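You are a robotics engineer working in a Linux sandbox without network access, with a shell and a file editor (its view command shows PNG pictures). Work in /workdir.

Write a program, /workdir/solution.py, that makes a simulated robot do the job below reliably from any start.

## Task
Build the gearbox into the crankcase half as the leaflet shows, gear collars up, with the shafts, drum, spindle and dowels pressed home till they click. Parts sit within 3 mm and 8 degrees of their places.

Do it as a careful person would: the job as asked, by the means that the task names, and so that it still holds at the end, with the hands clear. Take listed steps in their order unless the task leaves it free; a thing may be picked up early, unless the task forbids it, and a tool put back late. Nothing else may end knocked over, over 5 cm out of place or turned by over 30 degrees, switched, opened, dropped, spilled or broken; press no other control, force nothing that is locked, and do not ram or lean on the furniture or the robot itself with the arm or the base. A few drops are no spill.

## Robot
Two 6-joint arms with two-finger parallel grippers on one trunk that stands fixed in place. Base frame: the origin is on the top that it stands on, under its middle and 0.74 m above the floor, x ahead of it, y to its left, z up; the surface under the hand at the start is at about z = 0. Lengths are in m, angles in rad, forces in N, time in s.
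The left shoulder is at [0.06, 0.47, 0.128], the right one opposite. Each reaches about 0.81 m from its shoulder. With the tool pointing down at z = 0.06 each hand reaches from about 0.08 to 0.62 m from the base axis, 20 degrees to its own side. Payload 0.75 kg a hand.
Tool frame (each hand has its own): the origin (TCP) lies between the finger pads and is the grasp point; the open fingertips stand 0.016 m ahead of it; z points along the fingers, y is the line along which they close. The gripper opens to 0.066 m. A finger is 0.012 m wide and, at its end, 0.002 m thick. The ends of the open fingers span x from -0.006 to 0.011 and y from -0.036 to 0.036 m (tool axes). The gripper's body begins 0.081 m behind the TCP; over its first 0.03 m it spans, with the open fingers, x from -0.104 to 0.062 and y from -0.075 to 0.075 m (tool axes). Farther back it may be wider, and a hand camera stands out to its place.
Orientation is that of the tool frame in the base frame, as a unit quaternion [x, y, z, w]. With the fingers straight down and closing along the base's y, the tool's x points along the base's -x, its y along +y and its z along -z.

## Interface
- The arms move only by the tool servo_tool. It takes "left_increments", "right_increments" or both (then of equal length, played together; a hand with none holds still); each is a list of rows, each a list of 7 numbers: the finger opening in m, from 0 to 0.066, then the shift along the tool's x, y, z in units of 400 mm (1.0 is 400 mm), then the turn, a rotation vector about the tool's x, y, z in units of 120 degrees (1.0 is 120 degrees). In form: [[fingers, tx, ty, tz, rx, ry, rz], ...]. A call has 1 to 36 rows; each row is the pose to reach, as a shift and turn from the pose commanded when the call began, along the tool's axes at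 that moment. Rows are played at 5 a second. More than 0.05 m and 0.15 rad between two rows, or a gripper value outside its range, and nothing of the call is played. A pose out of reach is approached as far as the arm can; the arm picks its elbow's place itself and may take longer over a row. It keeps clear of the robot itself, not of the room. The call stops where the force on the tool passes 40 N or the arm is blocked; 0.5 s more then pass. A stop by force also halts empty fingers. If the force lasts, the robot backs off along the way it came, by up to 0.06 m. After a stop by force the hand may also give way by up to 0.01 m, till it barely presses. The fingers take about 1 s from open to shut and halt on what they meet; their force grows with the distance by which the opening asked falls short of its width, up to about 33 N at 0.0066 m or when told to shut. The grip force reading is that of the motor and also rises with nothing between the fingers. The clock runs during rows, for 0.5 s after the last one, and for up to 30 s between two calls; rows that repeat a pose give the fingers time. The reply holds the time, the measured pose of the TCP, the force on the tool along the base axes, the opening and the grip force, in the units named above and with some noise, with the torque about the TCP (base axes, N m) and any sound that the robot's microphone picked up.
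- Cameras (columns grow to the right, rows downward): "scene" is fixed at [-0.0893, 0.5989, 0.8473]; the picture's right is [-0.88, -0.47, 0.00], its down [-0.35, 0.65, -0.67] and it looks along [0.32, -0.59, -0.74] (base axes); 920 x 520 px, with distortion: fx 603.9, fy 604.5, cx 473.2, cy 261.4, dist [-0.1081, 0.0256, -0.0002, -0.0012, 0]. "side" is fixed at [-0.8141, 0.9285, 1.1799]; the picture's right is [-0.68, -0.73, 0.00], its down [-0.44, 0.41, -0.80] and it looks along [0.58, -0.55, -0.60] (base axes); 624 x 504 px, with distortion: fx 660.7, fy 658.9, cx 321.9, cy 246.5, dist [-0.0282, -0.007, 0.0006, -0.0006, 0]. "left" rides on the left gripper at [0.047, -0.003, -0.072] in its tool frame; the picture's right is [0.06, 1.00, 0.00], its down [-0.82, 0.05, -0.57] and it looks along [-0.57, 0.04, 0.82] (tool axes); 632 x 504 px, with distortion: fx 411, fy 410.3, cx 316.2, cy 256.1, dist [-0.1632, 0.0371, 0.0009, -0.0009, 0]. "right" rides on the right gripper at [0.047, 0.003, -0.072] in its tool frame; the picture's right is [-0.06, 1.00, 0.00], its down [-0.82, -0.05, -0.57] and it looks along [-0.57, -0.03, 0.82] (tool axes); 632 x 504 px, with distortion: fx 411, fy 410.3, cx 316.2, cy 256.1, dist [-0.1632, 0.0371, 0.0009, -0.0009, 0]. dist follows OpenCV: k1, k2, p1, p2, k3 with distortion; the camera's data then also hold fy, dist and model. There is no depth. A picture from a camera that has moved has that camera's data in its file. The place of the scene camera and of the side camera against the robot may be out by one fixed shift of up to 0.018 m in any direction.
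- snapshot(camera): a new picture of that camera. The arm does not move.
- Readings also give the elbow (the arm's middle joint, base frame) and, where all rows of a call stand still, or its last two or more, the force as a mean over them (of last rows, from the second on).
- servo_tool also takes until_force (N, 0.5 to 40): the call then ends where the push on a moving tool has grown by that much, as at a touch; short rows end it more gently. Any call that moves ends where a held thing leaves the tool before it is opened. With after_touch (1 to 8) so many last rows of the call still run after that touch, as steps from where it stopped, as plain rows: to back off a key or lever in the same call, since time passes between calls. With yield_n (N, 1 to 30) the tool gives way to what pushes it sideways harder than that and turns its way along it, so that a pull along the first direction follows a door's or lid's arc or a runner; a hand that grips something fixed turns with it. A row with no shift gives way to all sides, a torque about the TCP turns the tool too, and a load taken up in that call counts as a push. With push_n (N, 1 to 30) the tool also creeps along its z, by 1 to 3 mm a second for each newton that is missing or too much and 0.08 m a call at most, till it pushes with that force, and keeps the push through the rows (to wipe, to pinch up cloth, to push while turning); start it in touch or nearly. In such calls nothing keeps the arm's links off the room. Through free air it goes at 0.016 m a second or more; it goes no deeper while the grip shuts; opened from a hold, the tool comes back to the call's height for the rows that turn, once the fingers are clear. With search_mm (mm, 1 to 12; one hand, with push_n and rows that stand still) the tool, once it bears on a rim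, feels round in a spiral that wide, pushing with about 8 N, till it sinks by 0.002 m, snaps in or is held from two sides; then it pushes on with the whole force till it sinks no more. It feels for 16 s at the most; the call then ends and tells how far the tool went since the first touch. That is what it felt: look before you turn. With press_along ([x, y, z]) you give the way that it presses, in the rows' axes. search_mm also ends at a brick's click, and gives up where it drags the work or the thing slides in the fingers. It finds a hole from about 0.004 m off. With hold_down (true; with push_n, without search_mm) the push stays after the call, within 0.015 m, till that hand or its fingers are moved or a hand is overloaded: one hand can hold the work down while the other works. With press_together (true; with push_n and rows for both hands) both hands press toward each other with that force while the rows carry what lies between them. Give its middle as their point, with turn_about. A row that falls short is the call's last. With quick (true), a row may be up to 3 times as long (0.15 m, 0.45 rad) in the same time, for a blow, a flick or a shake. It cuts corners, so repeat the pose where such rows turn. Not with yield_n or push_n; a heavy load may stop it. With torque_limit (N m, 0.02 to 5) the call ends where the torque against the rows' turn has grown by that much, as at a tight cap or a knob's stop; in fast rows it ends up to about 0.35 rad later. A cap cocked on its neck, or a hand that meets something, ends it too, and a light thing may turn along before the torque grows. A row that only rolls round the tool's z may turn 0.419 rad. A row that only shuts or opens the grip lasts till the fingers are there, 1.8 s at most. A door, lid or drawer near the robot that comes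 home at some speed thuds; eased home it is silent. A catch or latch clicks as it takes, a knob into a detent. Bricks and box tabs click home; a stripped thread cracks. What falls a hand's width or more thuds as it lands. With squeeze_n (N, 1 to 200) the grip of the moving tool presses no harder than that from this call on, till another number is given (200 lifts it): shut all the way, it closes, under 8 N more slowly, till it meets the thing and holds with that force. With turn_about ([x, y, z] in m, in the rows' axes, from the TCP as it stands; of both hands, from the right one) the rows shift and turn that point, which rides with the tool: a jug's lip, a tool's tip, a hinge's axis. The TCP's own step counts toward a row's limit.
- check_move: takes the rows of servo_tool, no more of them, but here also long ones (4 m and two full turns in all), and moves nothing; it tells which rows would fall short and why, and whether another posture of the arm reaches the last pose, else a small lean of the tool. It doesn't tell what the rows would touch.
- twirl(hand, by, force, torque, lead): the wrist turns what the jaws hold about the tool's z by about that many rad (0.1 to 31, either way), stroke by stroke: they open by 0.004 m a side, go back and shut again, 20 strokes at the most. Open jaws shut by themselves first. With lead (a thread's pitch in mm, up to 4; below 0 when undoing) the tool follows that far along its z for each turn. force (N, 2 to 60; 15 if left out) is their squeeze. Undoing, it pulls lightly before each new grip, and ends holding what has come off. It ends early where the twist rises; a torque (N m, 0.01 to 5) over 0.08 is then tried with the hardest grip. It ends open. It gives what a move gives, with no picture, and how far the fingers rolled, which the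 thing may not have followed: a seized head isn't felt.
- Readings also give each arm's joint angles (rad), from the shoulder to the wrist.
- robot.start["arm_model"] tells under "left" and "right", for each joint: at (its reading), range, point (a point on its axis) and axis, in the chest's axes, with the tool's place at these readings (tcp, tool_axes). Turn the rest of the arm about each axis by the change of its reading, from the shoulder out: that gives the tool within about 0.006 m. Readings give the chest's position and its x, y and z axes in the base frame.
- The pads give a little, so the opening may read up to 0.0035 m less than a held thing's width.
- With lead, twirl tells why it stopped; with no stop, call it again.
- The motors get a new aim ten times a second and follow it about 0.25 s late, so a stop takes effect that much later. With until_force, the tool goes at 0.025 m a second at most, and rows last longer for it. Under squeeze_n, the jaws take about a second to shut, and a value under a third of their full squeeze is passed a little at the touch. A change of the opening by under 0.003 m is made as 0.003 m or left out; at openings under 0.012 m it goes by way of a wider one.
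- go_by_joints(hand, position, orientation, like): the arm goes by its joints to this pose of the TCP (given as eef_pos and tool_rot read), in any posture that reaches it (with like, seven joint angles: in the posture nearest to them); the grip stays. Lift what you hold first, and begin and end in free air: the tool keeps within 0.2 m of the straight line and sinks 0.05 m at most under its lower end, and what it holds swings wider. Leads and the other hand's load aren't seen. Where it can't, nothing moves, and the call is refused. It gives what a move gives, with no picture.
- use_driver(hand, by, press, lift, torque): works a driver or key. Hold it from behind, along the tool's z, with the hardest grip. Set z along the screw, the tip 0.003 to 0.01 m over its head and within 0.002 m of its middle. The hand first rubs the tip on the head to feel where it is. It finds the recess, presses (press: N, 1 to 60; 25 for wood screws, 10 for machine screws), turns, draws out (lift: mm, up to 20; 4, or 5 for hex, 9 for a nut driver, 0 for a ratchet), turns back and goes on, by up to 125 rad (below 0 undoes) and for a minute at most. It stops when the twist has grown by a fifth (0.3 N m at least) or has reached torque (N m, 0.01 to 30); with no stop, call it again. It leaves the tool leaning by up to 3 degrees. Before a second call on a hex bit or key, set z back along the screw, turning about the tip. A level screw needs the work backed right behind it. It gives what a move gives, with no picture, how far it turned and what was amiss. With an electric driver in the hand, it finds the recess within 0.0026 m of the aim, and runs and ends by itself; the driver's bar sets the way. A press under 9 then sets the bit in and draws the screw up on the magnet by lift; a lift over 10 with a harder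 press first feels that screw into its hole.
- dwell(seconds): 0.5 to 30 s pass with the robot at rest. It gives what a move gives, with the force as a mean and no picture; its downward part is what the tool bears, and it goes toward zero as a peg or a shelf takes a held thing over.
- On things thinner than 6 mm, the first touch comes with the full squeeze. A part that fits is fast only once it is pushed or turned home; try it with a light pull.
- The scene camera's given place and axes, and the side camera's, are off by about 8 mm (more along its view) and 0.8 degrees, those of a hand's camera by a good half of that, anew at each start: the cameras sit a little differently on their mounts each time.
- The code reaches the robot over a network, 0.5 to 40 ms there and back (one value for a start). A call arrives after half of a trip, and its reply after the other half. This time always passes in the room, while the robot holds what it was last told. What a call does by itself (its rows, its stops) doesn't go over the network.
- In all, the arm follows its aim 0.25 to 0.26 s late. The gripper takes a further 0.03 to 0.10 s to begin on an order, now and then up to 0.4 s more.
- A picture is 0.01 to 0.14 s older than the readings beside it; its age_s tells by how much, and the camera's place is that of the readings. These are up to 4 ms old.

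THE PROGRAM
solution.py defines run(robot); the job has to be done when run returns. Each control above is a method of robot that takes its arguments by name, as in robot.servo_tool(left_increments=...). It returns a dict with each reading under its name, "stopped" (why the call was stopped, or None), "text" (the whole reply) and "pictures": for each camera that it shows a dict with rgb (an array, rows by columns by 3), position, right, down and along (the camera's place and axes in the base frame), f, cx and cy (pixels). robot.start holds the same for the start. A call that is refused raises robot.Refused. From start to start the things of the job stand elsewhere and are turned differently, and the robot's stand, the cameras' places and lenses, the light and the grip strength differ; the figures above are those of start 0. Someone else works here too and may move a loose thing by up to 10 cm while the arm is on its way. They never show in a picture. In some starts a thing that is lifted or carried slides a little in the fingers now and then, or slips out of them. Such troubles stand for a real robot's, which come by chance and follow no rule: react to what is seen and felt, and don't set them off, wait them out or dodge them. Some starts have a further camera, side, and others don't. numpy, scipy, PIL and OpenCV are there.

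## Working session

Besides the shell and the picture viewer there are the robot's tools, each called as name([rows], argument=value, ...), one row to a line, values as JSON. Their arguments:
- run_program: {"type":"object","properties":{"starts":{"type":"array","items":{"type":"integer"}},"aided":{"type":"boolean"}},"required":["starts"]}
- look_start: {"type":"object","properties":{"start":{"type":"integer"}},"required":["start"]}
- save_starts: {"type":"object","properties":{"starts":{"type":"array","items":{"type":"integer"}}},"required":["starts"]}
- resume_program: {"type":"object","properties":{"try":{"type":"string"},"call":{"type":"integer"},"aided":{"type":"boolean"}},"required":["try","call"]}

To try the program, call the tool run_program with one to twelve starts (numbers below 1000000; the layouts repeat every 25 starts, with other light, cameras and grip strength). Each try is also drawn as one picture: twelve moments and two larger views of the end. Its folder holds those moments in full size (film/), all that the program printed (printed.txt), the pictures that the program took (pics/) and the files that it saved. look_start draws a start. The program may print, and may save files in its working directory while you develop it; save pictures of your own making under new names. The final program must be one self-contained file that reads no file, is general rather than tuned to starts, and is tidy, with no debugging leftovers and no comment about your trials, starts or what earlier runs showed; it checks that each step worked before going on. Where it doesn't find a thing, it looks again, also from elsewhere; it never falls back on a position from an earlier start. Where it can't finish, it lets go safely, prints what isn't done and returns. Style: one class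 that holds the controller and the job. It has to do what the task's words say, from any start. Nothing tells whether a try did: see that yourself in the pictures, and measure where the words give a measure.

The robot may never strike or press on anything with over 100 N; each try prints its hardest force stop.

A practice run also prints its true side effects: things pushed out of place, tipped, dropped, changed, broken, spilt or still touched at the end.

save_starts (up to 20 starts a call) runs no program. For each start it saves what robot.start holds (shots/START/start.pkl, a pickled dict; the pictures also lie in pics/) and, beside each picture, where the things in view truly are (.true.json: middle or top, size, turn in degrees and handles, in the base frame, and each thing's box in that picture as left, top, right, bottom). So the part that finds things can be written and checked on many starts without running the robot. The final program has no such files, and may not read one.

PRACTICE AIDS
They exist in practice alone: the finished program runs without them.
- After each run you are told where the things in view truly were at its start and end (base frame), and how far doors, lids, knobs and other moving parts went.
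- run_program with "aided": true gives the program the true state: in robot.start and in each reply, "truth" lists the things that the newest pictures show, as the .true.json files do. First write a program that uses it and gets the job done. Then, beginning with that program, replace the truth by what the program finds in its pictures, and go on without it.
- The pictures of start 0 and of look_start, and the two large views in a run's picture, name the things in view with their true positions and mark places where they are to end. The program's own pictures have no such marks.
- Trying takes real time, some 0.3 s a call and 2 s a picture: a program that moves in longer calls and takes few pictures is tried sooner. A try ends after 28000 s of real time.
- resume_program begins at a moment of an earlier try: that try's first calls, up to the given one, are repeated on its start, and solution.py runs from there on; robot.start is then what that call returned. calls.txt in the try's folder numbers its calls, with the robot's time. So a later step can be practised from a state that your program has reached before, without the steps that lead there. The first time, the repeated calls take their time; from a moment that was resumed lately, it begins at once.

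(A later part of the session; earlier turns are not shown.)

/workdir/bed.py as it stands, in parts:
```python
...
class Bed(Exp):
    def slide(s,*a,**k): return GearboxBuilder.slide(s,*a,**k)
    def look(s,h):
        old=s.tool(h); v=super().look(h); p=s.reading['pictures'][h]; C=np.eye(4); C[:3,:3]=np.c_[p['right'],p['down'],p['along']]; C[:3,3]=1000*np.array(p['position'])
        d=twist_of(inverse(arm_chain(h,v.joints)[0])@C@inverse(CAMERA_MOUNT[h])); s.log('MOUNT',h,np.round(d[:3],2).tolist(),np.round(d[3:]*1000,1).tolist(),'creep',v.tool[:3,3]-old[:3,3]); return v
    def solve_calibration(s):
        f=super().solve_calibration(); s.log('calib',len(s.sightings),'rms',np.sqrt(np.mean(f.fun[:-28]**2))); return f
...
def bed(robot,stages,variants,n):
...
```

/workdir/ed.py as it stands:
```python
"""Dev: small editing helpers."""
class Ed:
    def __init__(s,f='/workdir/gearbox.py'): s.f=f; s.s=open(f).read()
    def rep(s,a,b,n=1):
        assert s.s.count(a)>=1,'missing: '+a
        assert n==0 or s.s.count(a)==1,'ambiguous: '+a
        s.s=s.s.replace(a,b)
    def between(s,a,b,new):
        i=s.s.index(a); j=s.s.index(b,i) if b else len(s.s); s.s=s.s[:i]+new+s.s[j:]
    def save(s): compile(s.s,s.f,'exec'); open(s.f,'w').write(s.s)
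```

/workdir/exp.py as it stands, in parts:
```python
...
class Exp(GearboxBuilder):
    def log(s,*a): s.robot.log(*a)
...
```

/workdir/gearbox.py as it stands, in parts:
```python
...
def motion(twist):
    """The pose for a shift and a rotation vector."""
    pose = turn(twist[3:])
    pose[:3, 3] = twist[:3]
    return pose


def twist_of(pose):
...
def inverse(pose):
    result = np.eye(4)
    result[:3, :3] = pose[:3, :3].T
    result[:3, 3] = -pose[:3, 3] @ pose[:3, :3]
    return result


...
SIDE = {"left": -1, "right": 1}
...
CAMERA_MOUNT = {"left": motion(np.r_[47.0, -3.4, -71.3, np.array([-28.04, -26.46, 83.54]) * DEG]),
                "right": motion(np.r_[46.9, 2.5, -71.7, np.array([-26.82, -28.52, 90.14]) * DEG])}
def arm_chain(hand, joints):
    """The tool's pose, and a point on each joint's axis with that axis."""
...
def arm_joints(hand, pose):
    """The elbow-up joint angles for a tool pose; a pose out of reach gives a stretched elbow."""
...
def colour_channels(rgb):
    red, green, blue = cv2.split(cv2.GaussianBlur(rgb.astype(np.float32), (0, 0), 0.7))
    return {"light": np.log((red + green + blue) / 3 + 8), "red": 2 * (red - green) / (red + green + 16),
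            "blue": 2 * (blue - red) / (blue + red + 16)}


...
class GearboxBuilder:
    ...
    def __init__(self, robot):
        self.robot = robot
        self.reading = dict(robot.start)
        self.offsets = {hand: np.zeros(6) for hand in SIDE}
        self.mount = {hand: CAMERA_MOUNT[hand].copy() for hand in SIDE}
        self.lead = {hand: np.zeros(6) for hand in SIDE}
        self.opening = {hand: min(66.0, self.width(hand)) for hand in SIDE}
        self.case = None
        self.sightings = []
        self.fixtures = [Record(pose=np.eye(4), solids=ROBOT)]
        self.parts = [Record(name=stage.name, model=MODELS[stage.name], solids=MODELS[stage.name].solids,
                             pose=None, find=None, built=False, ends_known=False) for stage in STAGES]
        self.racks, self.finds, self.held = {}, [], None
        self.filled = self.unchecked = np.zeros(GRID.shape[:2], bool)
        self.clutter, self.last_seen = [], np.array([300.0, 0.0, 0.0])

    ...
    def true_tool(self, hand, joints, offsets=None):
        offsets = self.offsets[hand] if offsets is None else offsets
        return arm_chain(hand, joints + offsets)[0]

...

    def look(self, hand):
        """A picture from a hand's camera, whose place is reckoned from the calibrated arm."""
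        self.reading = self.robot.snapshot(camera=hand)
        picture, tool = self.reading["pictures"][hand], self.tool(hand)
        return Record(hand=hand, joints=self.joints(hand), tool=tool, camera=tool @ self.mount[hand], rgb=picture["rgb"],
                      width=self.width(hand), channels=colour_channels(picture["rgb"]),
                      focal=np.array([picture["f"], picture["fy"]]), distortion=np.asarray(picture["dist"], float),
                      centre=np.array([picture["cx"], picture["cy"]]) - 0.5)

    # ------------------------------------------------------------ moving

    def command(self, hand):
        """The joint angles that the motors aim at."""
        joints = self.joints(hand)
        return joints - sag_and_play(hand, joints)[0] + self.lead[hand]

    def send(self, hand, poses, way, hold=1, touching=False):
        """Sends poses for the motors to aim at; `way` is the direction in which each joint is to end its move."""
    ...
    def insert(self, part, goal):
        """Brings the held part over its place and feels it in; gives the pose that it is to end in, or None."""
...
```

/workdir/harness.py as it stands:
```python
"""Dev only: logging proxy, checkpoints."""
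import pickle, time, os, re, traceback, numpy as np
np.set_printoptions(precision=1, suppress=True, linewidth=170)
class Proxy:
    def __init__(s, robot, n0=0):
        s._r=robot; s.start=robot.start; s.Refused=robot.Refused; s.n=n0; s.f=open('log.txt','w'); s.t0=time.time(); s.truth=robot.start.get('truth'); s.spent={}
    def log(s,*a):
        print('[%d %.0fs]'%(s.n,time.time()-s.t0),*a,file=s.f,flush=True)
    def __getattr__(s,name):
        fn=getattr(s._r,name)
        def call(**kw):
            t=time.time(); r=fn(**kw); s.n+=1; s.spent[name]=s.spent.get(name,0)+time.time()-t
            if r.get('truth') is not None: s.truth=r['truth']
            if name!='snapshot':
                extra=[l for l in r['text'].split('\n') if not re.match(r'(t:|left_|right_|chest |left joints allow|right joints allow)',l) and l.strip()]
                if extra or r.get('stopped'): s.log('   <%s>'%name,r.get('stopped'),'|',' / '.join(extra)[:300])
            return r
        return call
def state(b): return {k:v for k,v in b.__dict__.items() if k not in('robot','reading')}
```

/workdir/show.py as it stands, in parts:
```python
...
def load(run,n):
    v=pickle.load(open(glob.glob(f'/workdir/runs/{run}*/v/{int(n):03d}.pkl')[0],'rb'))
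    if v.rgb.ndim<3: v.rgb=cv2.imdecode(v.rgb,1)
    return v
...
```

run_program(starts=[2,3,5,6,9,8,4,7])

```text
start 2: the program ran to its end; ended at 6 s after 3 calls; force stops 0; side effects: none; picture: runs/035_start2/film.png
truly, at the start (base frame, m): largest countershaft gear middle [0.177, -0.093, 0.008], turned 113.0 degrees; large countershaft gear middle [0.22, -0.19, 0.008], turned -56.0 degrees; small countershaft gear middle [0.213, -0.34, 0.008], turned -80.0 degrees; smallest countershaft gear middle [0.512, -0.389, 0.007], turned 168.0 degrees; small mainshaft gear middle [0.273, -0.112, 0.008], turned 51.0 degrees; medium mainshaft gear middle [0.276, 0.243, 0.008], turned -151.0 degrees; large mainshaft gear middle [0.229, 0.085, 0.007], turned 102.0 degrees; kick pinion middle [0.587, 0.268, 0.005], turned -76.0 degrees; shift fork middle [0.118, 0.295, 0.008], turned -55.0 degrees; shift fork middle [0.521, 0.005, 0.008], turned -123.0 degrees; thrust washer middle [0.408, -0.262, 0.025], turned -101.0 degrees; thrust washer middle [0.398, -0.317, 0.025], turned -101.0 degrees; oil strainer middle [0.351, -0.317, 0.033], turned -101.0 degrees; mainshaft middle [0.464, 0.343, 0.051], turned -97.0 degrees; countershaft middle [0.458, 0.293, 0.051], turned -97.0 degrees; shift drum middle [0.151, 0.088, 0.015], turned -58.0 degrees
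truly, at the end (base frame, m): largest countershaft gear middle [0.177, -0.093, 0.008], turned 113.0 degrees; large countershaft gear middle [0.22, -0.19, 0.008], turned -56.0 degrees; small countershaft gear middle [0.213, -0.34, 0.008], turned -80.0 degrees; smallest countershaft gear middle [0.512, -0.389, 0.007], turned 168.0 degrees; small mainshaft gear middle [0.273, -0.112, 0.008], turned 51.0 degrees; medium mainshaft gear middle [0.276, 0.243, 0.008], turned -151.0 degrees; large mainshaft gear middle [0.229, 0.085, 0.007], turned 102.0 degrees; kick pinion middle [0.587, 0.268, 0.005], turned -76.0 degrees; shift fork middle [0.118, 0.295, 0.008], turned -55.0 degrees; shift fork middle [0.521, 0.005, 0.008], turned -123.0 degrees; thrust washer middle [0.408, -0.262, 0.025], turned -101.0 degrees; thrust washer middle [0.398, -0.317, 0.025], turned -101.0 degrees; oil strainer middle [0.351, -0.317, 0.033], turned -101.0 degrees; mainshaft middle [0.464, 0.343, 0.051], turned -97.0 degrees; countershaft middle [0.458, 0.293, 0.051], turned -97.0 degrees; shift drum middle [0.151, 0.088, 0.015], turned -58.0 degrees
                    ~~~~~~~~~~~~^^^
  File "/workdir/gearbox.py", line 795, in look
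    picture, tool = self.reading["pictures"][hand], self.tool(hand)
                                                    ~~~~~~~~~^^^^^^
  File "/workdir/gearbox.py", line 787, in tool
    return self.true_tool(hand, self.joints(hand))
                                ~~~~~~~~~~~^^^^^^
  File "/workdir/gearbox.py", line 776, in joints
    joints = np.delete(np.array(self.reading[hand + "_joint angles"], float), 2)
                                ~~~~~~~~~~~~^^^^^^^^^^^^^^^^^^^^^^^^
KeyError: 'right_joint angles'

start 3: the program ran to its end; ended at 6 s after 3 calls; force stops 0; side effects: none; picture: runs/035_start3/film.png
truly, at the start (base frame, m): largest countershaft gear middle [0.168, -0.218, 0.008], turned 89.0 degrees; large countershaft gear middle [0.612, -0.259, 0.008], turned -4.0 degrees; small countershaft gear middle [0.199, -0.353, 0.008], turned 31.0 degrees; smallest countershaft gear middle [0.359, -0.424, 0.007], turned 67.0 degrees; small mainshaft gear middle [0.602, 0.341, 0.008], turned -12.0 degrees; medium mainshaft gear middle [0.251, 0.0, 0.008], turned 156.0 degrees; large mainshaft gear middle [0.145, 0.223, 0.007], turned -76.0 degrees; kick pinion middle [0.514, 0.103, 0.005], turned 34.0 degrees; shift fork middle [0.234, 0.3, 0.008], turned -140.0 degrees; shift fork middle [0.137, 0.023, 0.008], turned 93.0 degrees; thrust washer middle [0.423, -0.24, 0.025], turned -101.0 degrees; thrust washer middle [0.413, -0.295, 0.025], turned -101.0 degrees; oil strainer middle [0.366, -0.294, 0.033], turned -101.0 degrees; mainshaft middle [0.497, 0.346, 0.051], turned -91.0 degrees; countershaft middle [0.497, 0.296, 0.051], turned -91.0 degrees; shift drum middle [0.377, 0.238, 0.015], turned -48.0 degrees
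truly, at the end (base frame, m): largest countershaft gear middle [0.168, -0.218, 0.008], turned 89.0 degrees; large countershaft gear middle [0.612, -0.259, 0.008], turned -4.0 degrees; small countershaft gear middle [0.199, -0.353, 0.008], turned 31.0 degrees; smallest countershaft gear middle [0.359, -0.424, 0.007], turned 67.0 degrees; small mainshaft gear middle [0.602, 0.341, 0.008], turned -12.0 degrees; medium mainshaft gear middle [0.251, 0.0, 0.008], turned 156.0 degrees; large mainshaft gear middle [0.145, 0.223, 0.007], turned -76.0 degrees; kick pinion middle [0.514, 0.103, 0.005], turned 34.0 degrees; shift fork middle [0.234, 0.3, 0.008], turned -140.0 degrees; shift fork middle [0.137, 0.023, 0.008], turned 93.0 degrees; thrust washer middle [0.423, -0.24, 0.025], turned -101.0 degrees; thrust washer middle [0.413, -0.295, 0.025], turned -101.0 degrees; oil strainer middle [0.366, -0.294, 0.033], turned -101.0 degrees; mainshaft middle [0.497, 0.346, 0.051], turned -91.0 degrees; countershaft middle [0.497, 0.296, 0.051], turned -91.0 degrees; shift drum middle [0.377, 0.238, 0.015], turned -48.0 degrees
                    ~~~~~~~~~~~~^^^
  File "/workdir/gearbox.py", line 795, in look
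    picture, tool = self.reading["pictures"][hand], self.tool(hand)
                                                    ~~~~~~~~~^^^^^^
  File "/workdir/gearbox.py", line 787, in tool
    return self.true_tool(hand, self.joints(hand))
                                ~~~~~~~~~~~^^^^^^
  File "/workdir/gearbox.py", line 776, in joints
    joints = np.delete(np.array(self.reading[hand + "_joint angles"], float), 2)
                                ~~~~~~~~~~~~^^^^^^^^^^^^^^^^^^^^^^^^
KeyError: 'right_joint angles'

start 5: the program ran to its end; ended at 6 s after 3 calls; force stops 0; side effects: none; picture: runs/035_start5/film.png
truly, at the start (base frame, m): largest countershaft gear middle [0.437, -0.386, 0.008], turned 146.0 degrees; large countershaft gear middle [0.06, -0.117, 0.008], turned 46.0 degrees; small countershaft gear middle [0.215, -0.243, 0.008], turned 92.0 degrees; smallest countershaft gear middle [0.282, -0.221, 0.007], turned 0.0 degrees; small mainshaft gear middle [0.334, 0.314, 0.008], turned 92.0 degrees; medium mainshaft gear middle [0.312, 0.259, 0.008], turned 22.0 degrees; large mainshaft gear middle [0.102, 0.056, 0.007], turned -81.0 degrees; kick pinion middle [0.172, 0.171, 0.005], turned -123.0 degrees; shift fork middle [0.281, 0.186, 0.008], turned -29.0 degrees; shift fork middle [0.213, -0.054, 0.008], turned -44.0 degrees; thrust washer middle [0.58, -0.238, 0.025], turned -86.0 degrees; thrust washer middle [0.584, -0.294, 0.025], turned -86.0 degrees; oil strainer middle [0.539, -0.305, 0.033], turned -86.0 degrees; mainshaft middle [0.494, 0.335, 0.051], turned -81.0 degrees; countershaft middle [0.501, 0.286, 0.051], turned -81.0 degrees; shift drum middle [0.428, 0.192, 0.015], turned 123.0 degrees
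truly, at the end (base frame, m): largest countershaft gear middle [0.437, -0.386, 0.008], turned 146.0 degrees; large countershaft gear middle [0.06, -0.117, 0.008], turned 46.0 degrees; small countershaft gear middle [0.215, -0.243, 0.008], turned 92.0 degrees; smallest countershaft gear middle [0.282, -0.221, 0.007], turned 0.0 degrees; small mainshaft gear middle [0.334, 0.314, 0.008], turned 92.0 degrees; medium mainshaft gear middle [0.312, 0.259, 0.008], turned 22.0 degrees; large mainshaft gear middle [0.102, 0.056, 0.007], turned -81.0 degrees; kick pinion middle [0.172, 0.171, 0.005], turned -123.0 degrees; shift fork middle [0.281, 0.186, 0.008], turned -29.0 degrees; shift fork middle [0.213, -0.054, 0.008], turned -44.0 degrees; thrust washer middle [0.58, -0.238, 0.025], turned -86.0 degrees; thrust washer middle [0.584, -0.294, 0.025], turned -86.0 degrees; oil strainer middle [0.539, -0.305, 0.033], turned -86.0 degrees; mainshaft middle [0.494, 0.335, 0.051], turned -81.0 degrees; countershaft middle [0.501, 0.286, 0.051], turned -81.0 degrees; shift drum middle [0.428, 0.192, 0.015], turned 123.0 degrees
                    ~~~~~~~~~~~~^^^
  File "/workdir/gearbox.py", line 795, in look
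    picture, tool = self.reading["pictures"][hand], self.tool(hand)
                                                    ~~~~~~~~~^^^^^^
  File "/workdir/gearbox.py", line 787, in tool
    return self.true_tool(hand, self.joints(hand))
                                ~~~~~~~~~~~^^^^^^
  File "/workdir/gearbox.py", line 776, in joints
    joints = np.delete(np.array(self.reading[hand + "_joint angles"], float), 2)
                                ~~~~~~~~~~~~^^^^^^^^^^^^^^^^^^^^^^^^
KeyError: 'right_joint angles'

start 6: the program ran to its end; ended at 7 s after 3 calls; force stops 0; side effects: none; picture: runs/035_start6/film.png
truly, at the start (base frame, m): largest countershaft gear middle [0.219, -0.204, 0.008], turned 96.0 degrees; large countershaft gear middle [0.105, -0.031, 0.008], turned 88.0 degrees; small countershaft gear middle [0.315, -0.359, 0.008], turned 63.0 degrees; smallest countershaft gear middle [0.568, -0.325, 0.007], turned 1.0 degrees; small mainshaft gear middle [0.219, 0.176, 0.008], turned -155.0 degrees; medium mainshaft gear middle [0.305, 0.198, 0.008], turned -120.0 degrees; large mainshaft gear middle [0.27, 0.315, 0.007], turned -94.0 degrees; kick pinion middle [0.194, 0.253, 0.005], turned 144.0 degrees; shift fork middle [0.163, 0.043, 0.008], turned -90.0 degrees; shift fork middle [0.084, 0.071, 0.008], turned -20.0 degrees; thrust washer middle [0.448, -0.202, 0.025], turned -90.0 degrees; thrust washer middle [0.448, -0.258, 0.025], turned -90.0 degrees; oil strainer middle [0.402, -0.266, 0.033], turned -90.0 degrees; mainshaft middle [0.43, 0.356, 0.051], turned -89.0 degrees; countershaft middle [0.431, 0.306, 0.051], turned -89.0 degrees; shift drum middle [0.421, 0.095, 0.023], turned 141.0 degrees
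truly, at the end (base frame, m): largest countershaft gear middle [0.219, -0.204, 0.008], turned 96.0 degrees; large countershaft gear middle [0.105, -0.031, 0.008], turned 88.0 degrees; small countershaft gear middle [0.315, -0.359, 0.008], turned 63.0 degrees; smallest countershaft gear middle [0.568, -0.325, 0.007], turned 1.0 degrees; small mainshaft gear middle [0.219, 0.176, 0.008], turned -155.0 degrees; medium mainshaft gear middle [0.305, 0.198, 0.008], turned -120.0 degrees; large mainshaft gear middle [0.27, 0.315, 0.007], turned -94.0 degrees; kick pinion middle [0.194, 0.253, 0.005], turned 144.0 degrees; shift fork middle [0.163, 0.043, 0.008], turned -90.0 degrees; shift fork middle [0.084, 0.071, 0.008], turned -20.0 degrees; thrust washer middle [0.448, -0.202, 0.025], turned -90.0 degrees; thrust washer middle [0.448, -0.258, 0.025], turned -90.0 degrees; oil strainer middle [0.402, -0.266, 0.033], turned -90.0 degrees; mainshaft middle [0.43, 0.356, 0.051], turned -89.0 degrees; countershaft middle [0.431, 0.306, 0.051], turned -89.0 degrees; shift drum middle [0.421, 0.095, 0.023], turned 141.0 degrees
                    ~~~~~~~~~~~~^^^
  File "/workdir/gearbox.py", line 795, in look
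    picture, tool = self.reading["pictures"][hand], self.tool(hand)
                                                    ~~~~~~~~~^^^^^^
  File "/workdir/gearbox.py", line 787, in tool
    return self.true_tool(hand, self.joints(hand))
                                ~~~~~~~~~~~^^^^^^
  File "/workdir/gearbox.py", line 776, in joints
    joints = np.delete(np.array(self.reading[hand + "_joint angles"], float), 2)
                                ~~~~~~~~~~~~^^^^^^^^^^^^^^^^^^^^^^^^
KeyError: 'right_joint angles'

start 9: the program ran to its end; ended at 6 s after 3 calls; force stops 0; side effects: none; picture: runs/035_start9/film.png
truly, at the start (base frame, m): largest countershaft gear middle [0.288, -0.306, 0.008], turned -44.0 degrees; large countershaft gear middle [0.427, -0.411, 0.008], turned -96.0 degrees; small countershaft gear middle [0.202, -0.145, 0.008], turned -171.0 degrees; smallest countershaft gear middle [0.473, -0.079, 0.007], turned 40.0 degrees; small mainshaft gear middle [0.222, 0.051, 0.008], turned 73.0 degrees; medium mainshaft gear middle [0.097, -0.021, 0.008], turned -45.0 degrees; large mainshaft gear middle [0.291, 0.31, 0.007], turned 94.0 degrees; kick pinion middle [0.476, 0.085, 0.005], turned 120.0 degrees; shift fork middle [0.587, 0.272, 0.008], turned 63.0 degrees; shift fork middle [0.082, 0.15, 0.008], turned 168.0 degrees; thrust washer middle [0.45, -0.216, 0.025], turned -92.0 degrees; thrust washer middle [0.448, -0.272, 0.025], turned -92.0 degrees; oil strainer middle [0.401, -0.278, 0.033], turned -92.0 degrees; mainshaft middle [0.384, 0.338, 0.051], turned -79.0 degrees; countershaft middle [0.394, 0.289, 0.051], turned -79.0 degrees; shift drum middle [0.514, 0.0, 0.015], turned 178.0 degrees
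truly, at the end (base frame, m): largest countershaft gear middle [0.288, -0.306, 0.008], turned -44.0 degrees; large countershaft gear middle [0.427, -0.411, 0.008], turned -96.0 degrees; small countershaft gear middle [0.202, -0.145, 0.008], turned -171.0 degrees; smallest countershaft gear middle [0.473, -0.079, 0.007], turned 40.0 degrees; small mainshaft gear middle [0.222, 0.051, 0.008], turned 73.0 degrees; medium mainshaft gear middle [0.097, -0.021, 0.008], turned -45.0 degrees; large mainshaft gear middle [0.291, 0.31, 0.007], turned 94.0 degrees; kick pinion middle [0.476, 0.085, 0.005], turned 120.0 degrees; shift fork middle [0.587, 0.272, 0.008], turned 63.0 degrees; shift fork middle [0.082, 0.15, 0.008], turned 168.0 degrees; thrust washer middle [0.45, -0.216, 0.025], turned -92.0 degrees; thrust washer middle [0.448, -0.272, 0.025], turned -92.0 degrees; oil strainer middle [0.401, -0.278, 0.033], turned -92.0 degrees; mainshaft middle [0.384, 0.338, 0.051], turned -79.0 degrees; countershaft middle [0.394, 0.289, 0.051], turned -79.0 degrees; shift drum middle [0.514, 0.0, 0.015], turned 178.0 degrees
                    ~~~~~~~~~~~~^^^
  File "/workdir/gearbox.py", line 795, in look
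    picture, tool = self.reading["pictures"][hand], self.tool(hand)
                                                    ~~~~~~~~~^^^^^^
  File "/workdir/gearbox.py", line 787, in tool
    return self.true_tool(hand, self.joints(hand))
                                ~~~~~~~~~~~^^^^^^
  File "/workdir/gearbox.py", line 776, in joints
    joints = np.delete(np.array(self.reading[hand + "_joint angles"], float), 2)
                                ~~~~~~~~~~~~^^^^^^^^^^^^^^^^^^^^^^^^
KeyError: 'right_joint angles'

start 8: the program ran to its end; ended at 6 s after 3 calls; force stops 0; side effects: none; picture: runs/035_start8/film.png
truly, at the start (base frame, m): largest countershaft gear middle [0.201, -0.053, 0.008], turned -20.0 degrees; large countershaft gear middle [0.152, -0.152, 0.008], turned -160.0 degrees; small countershaft gear middle [0.178, -0.352, 0.008], turned -29.0 degrees; smallest countershaft gear middle [0.227, 0.071, 0.007], turned -176.0 degrees; small mainshaft gear middle [0.17, 0.254, 0.008], turned 75.0 degrees; medium mainshaft gear middle [0.344, 0.261, 0.008], turned 92.0 degrees; large mainshaft gear middle [0.266, 0.157, 0.007], turned -134.0 degrees; kick pinion middle [0.485, 0.222, 0.005], turned -160.0 degrees; shift fork middle [0.297, 0.353, 0.008], turned -121.0 degrees; shift fork middle [0.114, 0.076, 0.008], turned 168.0 degrees; thrust washer middle [0.474, -0.267, 0.025], turned -72.0 degrees; thrust washer middle [0.491, -0.321, 0.025], turned -72.0 degrees; oil strainer middle [0.45, -0.343, 0.033], turned -72.0 degrees; mainshaft middle [0.411, 0.348, 0.051], turned -87.0 degrees; countershaft middle [0.413, 0.298, 0.051], turned -87.0 degrees; shift drum middle [0.058, 0.28, 0.015], turned 12.0 degrees
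truly, at the end (base frame, m): largest countershaft gear middle [0.201, -0.053, 0.008], turned -20.0 degrees; large countershaft gear middle [0.152, -0.152, 0.008], turned -160.0 degrees; small countershaft gear middle [0.178, -0.352, 0.008], turned -29.0 degrees; smallest countershaft gear middle [0.227, 0.071, 0.007], turned -176.0 degrees; small mainshaft gear middle [0.17, 0.254, 0.008], turned 75.0 degrees; medium mainshaft gear middle [0.344, 0.261, 0.008], turned 92.0 degrees; large mainshaft gear middle [0.266, 0.157, 0.007], turned -134.0 degrees; kick pinion middle [0.485, 0.222, 0.005], turned -160.0 degrees; shift fork middle [0.297, 0.353, 0.008], turned -121.0 degrees; shift fork middle [0.114, 0.076, 0.008], turned 168.0 degrees; thrust washer middle [0.474, -0.267, 0.025], turned -72.0 degrees; thrust washer middle [0.491, -0.321, 0.025], turned -72.0 degrees; oil strainer middle [0.45, -0.343, 0.033], turned -72.0 degrees; mainshaft middle [0.411, 0.348, 0.051], turned -87.0 degrees; countershaft middle [0.413, 0.298, 0.051], turned -87.0 degrees; shift drum middle [0.058, 0.28, 0.015], turned 12.0 degrees
                    ~~~~~~~~~~~~^^^
  File "/workdir/gearbox.py", line 795, in look
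    picture, tool = self.reading["pictures"][hand], self.tool(hand)
                                                    ~~~~~~~~~^^^^^^
  File "/workdir/gearbox.py", line 787, in tool
    return self.true_tool(hand, self.joints(hand))
                                ~~~~~~~~~~~^^^^^^
  File "/workdir/gearbox.py", line 776, in joints
    joints = np.delete(np.array(self.reading[hand + "_joint angles"], float), 2)
                                ~~~~~~~~~~~~^^^^^^^^^^^^^^^^^^^^^^^^
KeyError: 'right_joint angles'

start 4: the program ran to its end; ended at 7 s after 3 calls; force stops 0; side effects: none; picture: runs/035_start4/film.png
truly, at the start (base frame, m): largest countershaft gear middle [0.332, -0.308, 0.008], turned 134.0 degrees; large countershaft gear middle [0.142, -0.192, 0.008], turned 57.0 degrees; small countershaft gear middle [0.223, -0.292, 0.008], turned 37.0 degrees; smallest countershaft gear middle [0.519, -0.453, 0.007], turned -6.0 degrees; small mainshaft gear middle [0.522, 0.003, 0.008], turned -145.0 degrees; medium mainshaft gear middle [0.17, 0.215, 0.008], turned 105.0 degrees; large mainshaft gear middle [0.24, 0.017, 0.007], turned -37.0 degrees; kick pinion middle [0.259, 0.267, 0.005], turned -24.0 degrees; shift fork middle [0.3, 0.142, 0.008], turned -1.0 degrees; shift fork middle [0.592, 0.24, 0.008], turned 145.0 degrees; thrust washer middle [0.523, -0.273, 0.025], turned -100.0 degrees; thrust washer middle [0.513, -0.328, 0.025], turned -100.0 degrees; oil strainer middle [0.466, -0.328, 0.033], turned -100.0 degrees; mainshaft middle [0.513, 0.301, 0.051], turned -108.0 degrees; countershaft middle [0.498, 0.253, 0.051], turned -108.0 degrees; shift drum middle [0.141, -0.021, 0.015], turned 175.0 degrees
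truly, at the end (base frame, m): largest countershaft gear middle [0.332, -0.308, 0.008], turned 134.0 degrees; large countershaft gear middle [0.142, -0.192, 0.008], turned 57.0 degrees; small countershaft gear middle [0.223, -0.292, 0.008], turned 37.0 degrees; smallest countershaft gear middle [0.519, -0.453, 0.007], turned -6.0 degrees; small mainshaft gear middle [0.522, 0.003, 0.008], turned -145.0 degrees; medium mainshaft gear middle [0.17, 0.215, 0.008], turned 105.0 degrees; large mainshaft gear middle [0.24, 0.017, 0.007], turned -37.0 degrees; kick pinion middle [0.259, 0.267, 0.005], turned -24.0 degrees; shift fork middle [0.3, 0.142, 0.008], turned -1.0 degrees; shift fork middle [0.592, 0.24, 0.008], turned 145.0 degrees; thrust washer middle [0.523, -0.273, 0.025], turned -100.0 degrees; thrust washer middle [0.513, -0.328, 0.025], turned -100.0 degrees; oil strainer middle [0.466, -0.328, 0.033], turned -100.0 degrees; mainshaft middle [0.513, 0.301, 0.051], turned -108.0 degrees; countershaft middle [0.498, 0.253, 0.051], turned -108.0 degrees; shift drum middle [0.141, -0.021, 0.015], turned 175.0 degrees
                    ~~~~~~~~~~~~^^^
  File "/workdir/gearbox.py", line 795, in look
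    picture, tool = self.reading["pictures"][hand], self.tool(hand)
                                                    ~~~~~~~~~^^^^^^
  File "/workdir/gearbox.py", line 787, in tool
    return self.true_tool(hand, self.joints(hand))
                                ~~~~~~~~~~~^^^^^^
  File "/workdir/gearbox.py", line 776, in joints
    joints = np.delete(np.array(self.reading[hand + "_joint angles"], float), 2)
                                ~~~~~~~~~~~~^^^^^^^^^^^^^^^^^^^^^^^^
KeyError: 'right_joint angles'

start 7: the program ran to its end; ended at 6 s after 3 calls; force stops 0; side effects: none; picture: runs/035_start7/film.png
truly, at the start (base frame, m): largest countershaft gear middle [0.228, -0.274, 0.008], turned -101.0 degrees; large countershaft gear middle [0.328, -0.31, 0.008], turned -46.0 degrees; small countershaft gear middle [0.211, -0.154, 0.008], turned -91.0 degrees; smallest countershaft gear middle [0.349, -0.214, 0.007], turned 118.0 degrees; small mainshaft gear middle [0.349, 0.237, 0.008], turned 74.0 degrees; medium mainshaft gear middle [0.595, 0.254, 0.008], turned 15.0 degrees; large mainshaft gear middle [0.262, 0.139, 0.007], turned -82.0 degrees; kick pinion middle [0.319, 0.343, 0.005], turned -36.0 degrees; shift fork middle [0.075, 0.166, 0.008], turned 20.0 degrees; shift fork middle [0.516, -0.056, 0.008], turned 15.0 degrees; thrust washer middle [0.47, -0.249, 0.025], turned -59.0 degrees; thrust washer middle [0.498, -0.297, 0.025], turned -59.0 degrees; oil strainer middle [0.463, -0.328, 0.033], turned -59.0 degrees; mainshaft middle [0.468, 0.335, 0.051], turned -100.0 degrees; countershaft middle [0.46, 0.286, 0.051], turned -100.0 degrees; shift drum middle [0.285, 0.26, 0.015], turned 55.0 degrees
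truly, at the end (base frame, m): largest countershaft gear middle [0.228, -0.274, 0.008], turned -101.0 degrees; large countershaft gear middle [0.328, -0.31, 0.008], turned -46.0 degrees; small countershaft gear middle [0.211, -0.154, 0.008], turned -91.0 degrees; smallest countershaft gear middle [0.349, -0.214, 0.007], turned 118.0 degrees; small mainshaft gear middle [0.349, 0.237, 0.008], turned 74.0 degrees; medium mainshaft gear middle [0.595, 0.254, 0.008], turned 15.0 degrees; large mainshaft gear middle [0.262, 0.139, 0.007], turned -82.0 degrees; kick pinion middle [0.319, 0.343, 0.005], turned -36.0 degrees; shift fork middle [0.075, 0.166, 0.008], turned 20.0 degrees; shift fork middle [0.516, -0.056, 0.008], turned 15.0 degrees; thrust washer middle [0.47, -0.249, 0.025], turned -59.0 degrees; thrust washer middle [0.498, -0.297, 0.025], turned -59.0 degrees; oil strainer middle [0.463, -0.328, 0.033], turned -59.0 degrees; mainshaft middle [0.468, 0.335, 0.051], turned -100.0 degrees; countershaft middle [0.46, 0.286, 0.051], turned -100.0 degrees; shift drum middle [0.285, 0.26, 0.015], turned 55.0 degrees
                    ~~~~~~~~~~~~^^^
  File "/workdir/gearbox.py", line 795, in look
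    picture, tool = self.reading["pictures"][hand], self.tool(hand)
                                                    ~~~~~~~~~^^^^^^
  File "/workdir/gearbox.py", line 787, in tool
    return self.true_tool(hand, self.joints(hand))
                                ~~~~~~~~~~~^^^^^^
  File "/workdir/gearbox.py", line 776, in joints
    joints = np.delete(np.array(self.reading[hand + "_joint angles"], float), 2)
                                ~~~~~~~~~~~~^^^^^^^^^^^^^^^^^^^^^^^^
KeyError: 'right_joint angles'
```

```bash
cd /workdir && python - <<'EOF'
from ed import Ed
e=Ed()
e.between('    def look(self, hand)','    # ------------------------------------------------------------ moving','''    def look(self, hand):
        """A picture from a hand's camera. Its given place tells the joints' angles, once its given mount is known."""
        picture, given = self.robot.snapshot(camera=hand)["pictures"][hand], np.eye(4)
        u, _, vt = np.linalg.svd(np.c_[picture["right"], picture["down"], picture["along"]])
        given[:3, :3], given[:3, 3] = u @ vt, 1000 * np.asarray(picture["position"])
        self.seatings[hand].append(twist_of(inverse(arm_chain(hand, self.joints(hand))[0] @ CAMERA_MOUNT[hand]) @ given))
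        joints = arm_joints(hand, given @ inverse(CAMERA_MOUNT[hand] @ motion(np.median(self.seatings[hand], axis=0))))
        tool = self.true_tool(hand, joints)
        return Record(hand=hand, joints=joints, tool=tool, camera=tool @ self.mount[hand], rgb=picture["rgb"],
                      width=self.width(hand), channels=colour_channels(picture["rgb"]),
                      focal=np.array([picture["f"], picture["fy"]]), distortion=np.asarray(picture["dist"], float),
                      centre=np.array([picture["cx"], picture["cy"]]) - 0.5)

''')
e.rep('''        self.lead = {hand''','''        self.seatings = {hand: [] for hand in SIDE}
        self.lead = {hand''')
e.save()
e=Ed('/workdir/bed.py')
e.between('    def look(s,h)','    def solve_cal','''    def look(s,h):
        v=super().look(h); d=s.seatings[h][-1]; s.log('MOUNT',h,np.round(d[:3],2).tolist(),np.round(d[3:]*1000,1).tolist(),'view-read',v.tool[:3,3]-s.tool(h)[:3,3]); return v
''')
e.save()
EOF
python - <<'EOF'
import sys,pickle,os; sys.path.insert(0,'/workdir'); os.chdir('/workdir/tmp')
from bed import *
st=pickle.load(open('/workdir/shots/6/start.pkl','rb'))
b=Bed(Record(start=st,snapshot=lambda camera:st,log=print)); v=b.look('left'); v=b.look('right')
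EOF
```

```text
MOUNT left [1.41, 0.07, 0.15] [-0.5, 1.7, 0.4] view-read [ 0. -0.  0.]
MOUNT right [1.22, -0.69, -0.41] [-1.9, 1.0, 2.0] view-read [ 0. -0.  0.]
```

```bash
cd /workdir; cat solution.py; cat bed.py; cat exp.py; wc -l gearbox.py
```

```text
import sys; sys.path.insert(0,'/workdir')
from bed import *
def run(robot):
    V=[(0,0,0,5)]
    k=int(os.getcwd().split('start')[-1])
    bed(robot,{2:[1],3:[13],5:[0],6:[1],9:[13],8:[14],4:[17],7:[16]}[k],V,30)
"""Dev: insertion testbed."""
from exp import *
class Bed(Exp):
    def slide(s,*a,**k): return GearboxBuilder.slide(s,*a,**k)
    def look(s,h):
        v=super().look(h); d=s.seatings[h][-1]; s.log('MOUNT',h,np.round(d[:3],2).tolist(),np.round(d[3:]*1000,1).tolist(),'view-read',v.tool[:3,3]-s.tool(h)[:3,3]); return v
    def solve_calibration(s):
        f=super().solve_calibration(); s.log('calib',len(s.sightings),'rms',np.sqrt(np.mean(f.fun[:-28]**2))); return f
    def trial(s,part,mouth,theta,d,e,down,err,u):
        hand=part.hand; m=mouth[:3,3]
        tilted=shift(*m)@turn(np.cross(Z,u)*theta*DEG)@shift(*-m)@mouth
        s.glide(hand,shift(*(Z*15-d*u))@tilted@part.grip,5)
        view=s.look(hand); g0=part.grip; GearboxBuilder.refit_held(s,view,part); slid=np.linalg.norm(inverse(part.grip)[:3,3]-inverse(g0)[:3,3])
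        foot,place=inverse(part.grip)[:3,3],m+GearboxBuilder.drift(s,view,m)
        M=np.array([u,np.cross(Z,u),Z]); aim=place+M.T@np.r_[err,0]
        at=lambda: M@(carry(s.tool(hand),foot)-place)
        GearboxBuilder.close_in(s,hand,foot,aim-d*u+Z*3.5,0.7,2.0); p0=at()
        s.slide(hand,foot,[aim-d*u-Z*down*0.6,aim+e*u-Z*down],1.2,touching=True); p1=at(); F=s.reading[hand+'_wrist_force']
        p2=p1
        if p1[2]<-0.3:
            here=carry(s.tool(hand),foot)
            s.glide(hand,shift(*(here+0.5*u-m-Z*5))@mouth@part.grip,1.5,touching=True); p2=at()
        ok=p2[2]<-4
        s.log('TRIAL',part.name[:5],theta,d,e,down,'q2 %.2f'%s.joints(hand)[2],'err',np.array(err),'p0',p0,'p1',p1,'p2',p2,'OK' if ok else 'no','F',M@F,'slid %.1f'%slid)
        s.glide(hand,shift(z=12-p2[2])@s.tool(hand),5)
        return ok
def bed(robot,stages,variants,n):
    b=Bed(Proxy(robot)); rng=np.random.default_rng(1)
    try:
        b.survey(b.calibrate())
        for k in stages:
            part,stage=b.parts[k],STAGES[k]
            for _ in range(4):
                b.search(lambda: part.pose is None,b.case[:3,3]*[1,1,0])
                plan=b.plan_stage(part,stage)
                if b.pick(part,plan):
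                    if plan.goal.entry is None: b.lay_down(part,plan.goal.pose)
                    else: break
            goal=plan.goal; hand=part.hand; _,release=b.best_release(part,part,goal)
            mouth=shift(z=goal.entry-release[2,3])@release
            b.travel(hand,shift(z=35)@mouth@part.grip); b.refit_held(b.look(hand),part)
            u=unit((mouth[:3,3]-SHOULDER[hand])*[1,1,0]); b.log('tool y . u',(mouth@part.grip)[:3,1]@u)
            for i in range(n):
                err=rng.uniform(-2,2,size=2)*(i>3)
                for v in variants: b.trial(part,mouth,*v,err,u)
            b.glide(hand,shift(z=20)@b.tool(hand)); b.lay_down(part,part.pose)
    except Exception:
        b.log(traceback.format_exc()); print(traceback.format_exc()[-600:])
from gearbox import *
from harness import *
import gearbox
def hl(T):
    h=np.arctan2(-T[0,1],T[1,1]); return round(h/DEG),round(np.arctan2(T[0,2]*np.cos(h)+T[1,2]*np.sin(h),-T[2,2])/DEG)
FIT=[]; _fit=gearbox.fit_part
def _f(*a,**k):
    r=_fit(*a,**k); FIT.append((a[2],*r)); del FIT[:-3]; return r
gearbox.fit_part=_f
class Exp(GearboxBuilder):
    def log(s,*a): s.robot.log(*a)
    def keep(s,view,tag,part,before,after,extra=''):
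        v=Record(**{k:x for k,x in vars(view).items() if k not in('channels','edges','hidden','tints')}); v.tag=tag; v.n=s.robot.n; v.name=part.name; v.expect=before; v.fitted=after
        v.rgb=cv2.imencode('.jpg',v.rgb,[1,97])[1]
        c=carry(after,part.model.middle); d=twist_of(inverse(view.tool)@after@inverse(before)@view.tool); msg=''
        ts=[t for t in s.robot.truth or [] if t['name']==part.name]
        if ts:
            t=min(ts,key=lambda t:np.linalg.norm(1000*np.array(t['centre'])-c)); msg='truth-fit %s tilt %s yaw %.0f'%(1000*np.array(t['centre'])-c,t['tilt'],t['yaw'])
        s.log('  ',tag,'moved',after[:3,3]-before[:3,3],'rot',d[3:]/DEG,'tilt %.1f'%(np.arccos(after[2,2].clip(-1,1))/DEG),'found %.2f'%FIT[-1][2],msg,extra)
        os.makedirs('v',exist_ok=True); pickle.dump(v,open('v/%03d.pkl'%v.n,'wb'))
    def refit_resting(s,v,p,*a):
        b=p.pose; r=super().refit_resting(v,p,*a); s.keep(v,'rest',p,b,p.pose,'MISSING'*int(r==np.inf)); return r
    def refit_held(s,v,p):
        g=p.grip; r=super().refit_held(v,p); s.keep(v,'held',p,v.tool@inverse(g),v.tool@inverse(p.grip),'w %.1f'%v.width); return r
    def find_on_post(s,v,p):
        r=super().find_on_post(v,p); s.keep(v,'seat',p,*FIT[-1][:2],'drop %.1f -> '%p.drop+('NOT SEEN' if r is None else 'up %.1f'%(r[2,3]-p.pose[2,3]))); return r
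    def line_up(s,h,pt,place):
        s.trail=[]; super().line_up(h,pt,place); s.aim=place; s.log('   line_up',len(s.trail),'->',carry(s.tool(h),pt)-place); s.trail=None
    def lower(s,h,pt,bottom):
        n=s.robot.n; r=super().lower(h,pt,bottom); s.log('   lower',s.robot.n-n,'to %.1f'%bottom,'got %.1f'%r,carry(s.tool(h),pt)-s.aim,'F',np.round(s.reading[h+'_wrist_force'])); return r
    def recover(s):
        s.log('SLIPPED',s.held.name,'width',s.width(s.held.hand),'at',s.tool(s.held.hand)[:3,3]); super().recover()
    def forget(s,p):
        s.log('FORGET',p.name); super().forget(p)
    def build_in(s,stage,part):
        k=[p is part for p in s.parts].index(True); checkpoint(s,k); r=super().build_in(stage,part); s.log('STAGE',k,stage.name,'done' if r else 'FAILED'); return r
    def drift(s,v,p):
        r=super().drift(v,p); s.log('   drift',r,'%.2f'%FIT[-1][2]); return r
    def plan_stage(s,part,stage):
        t=time.time(); p=super().plan_stage(part,stage)
        s.log('plan',part.name,carry(part.pose,part.model.middle),'cost %.1f'%p.cost,*([p.hand,hl(p.pose@p.grip),'to',p.goal.pose[:3,3]] if p.cost<np.inf else []),'%.0fs'%(time.time()-t)); return p
    def look_down(s,x,y,*a):
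        v=super().look_down(x,y,*a)
        if a:
            s.log('look_down',x,y,*a,v and v.hand,'missing',[p.name for p in s.parts if p.pose is None])
            if v:
                os.makedirs('v',exist_ok=True); w=Record(**{k:x for k,x in vars(v).items() if k!='channels'},tag='search',n=s.robot.n); w.rgb=cv2.imencode('.jpg',v.rgb,[1,97])[1]; pickle.dump(w,open('v/%03d.pkl'%w.n,'wb'))
        return v
    def map_bench(s,views):
        pickle.dump(([Record(**{k:x for k,x in vars(v).items() if k!='channels'}) for v in views],s.case,s.offsets,s.mount),open('survey.pkl','wb')); super().map_bench(views)
    trail=None
    def close_in(s,h,pt,place,*a,**k):
        s.trail=[]; r=super().close_in(h,pt,place,*a,**k); e=carry(s.tool(h),pt)-place
        s.log('   close_in',len(s.trail),'->',e); s.trail=None; return r
    def slide(s,h,pt,place,*a,**k):
        if s.trail is not None: s.trail.append(np.hypot(*(carry(s.tool(h),pt)-place)[:2]))
        r=super().slide(h,pt,place,*a,**k)
        if s.trail is None: s.log('   slide to z %.1f'%place[2],'miss',carry(s.tool(h),pt)-place,'F',np.round(s.reading[h+'_wrist_force']))
        return r
    def bear_down(s,h,pt):
        s.pt=pt; return super().bear_down(h,pt)
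    def play(s,h,path,**k):
        r=super().play(h,path,**k)
        if 'push' in k: s.log('   push',carry(inverse(s.case)@s.tool(h),s.pt),'F',np.round(s.reading.get(h+'_mean force',s.reading[h+'_wrist_force'])))
        return r
    def set_fingers(s,h,o):
        T=s.tool(h); super().set_fingers(h,o); s.log('   fingers %.0f -> %.1f'%(o,s.width(h)),'tool moved',s.tool(h)[:3,3]-T[:3,3])
def checkpoint(b,k):
    pickle.dump((k,b.robot.n,state(b)),open('ck%02d.pkl'%k,'wb')); b.log('== checkpoint',k)
def boot(robot,cls,ck=None):
    if ck:
        k,n,st=pickle.load(open('/workdir/runs/'+ck,'rb')); b=cls(Proxy(robot,n)); b.__dict__.update(st)
        for p in b.parts: p.model=MODELS[p.name]; p.solids=p.model.solids
        return b,k
    return cls(Proxy(robot)),None

def main(robot,ck=None,stages=None,cls=Exp):
    b,k=boot(robot,cls,ck)
    try:
        if k is None and stages is None: return b.run()
        if k is None:
            b.survey(b.calibrate()); b.log('case',b.case[:3,3])
            b.search(lambda: any(p.pose is None for p in b.parts),b.case[:3,3]*[1,1,0])
        for k in stages or range(k,len(STAGES)):
            if not b.build_in(STAGES[k],b.parts[k]): print('FAILED',k,STAGES[k].name); break
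    except Exception:
        b.log(traceback.format_exc()); print(traceback.format_exc()[-600:])
1621 gearbox.py
```

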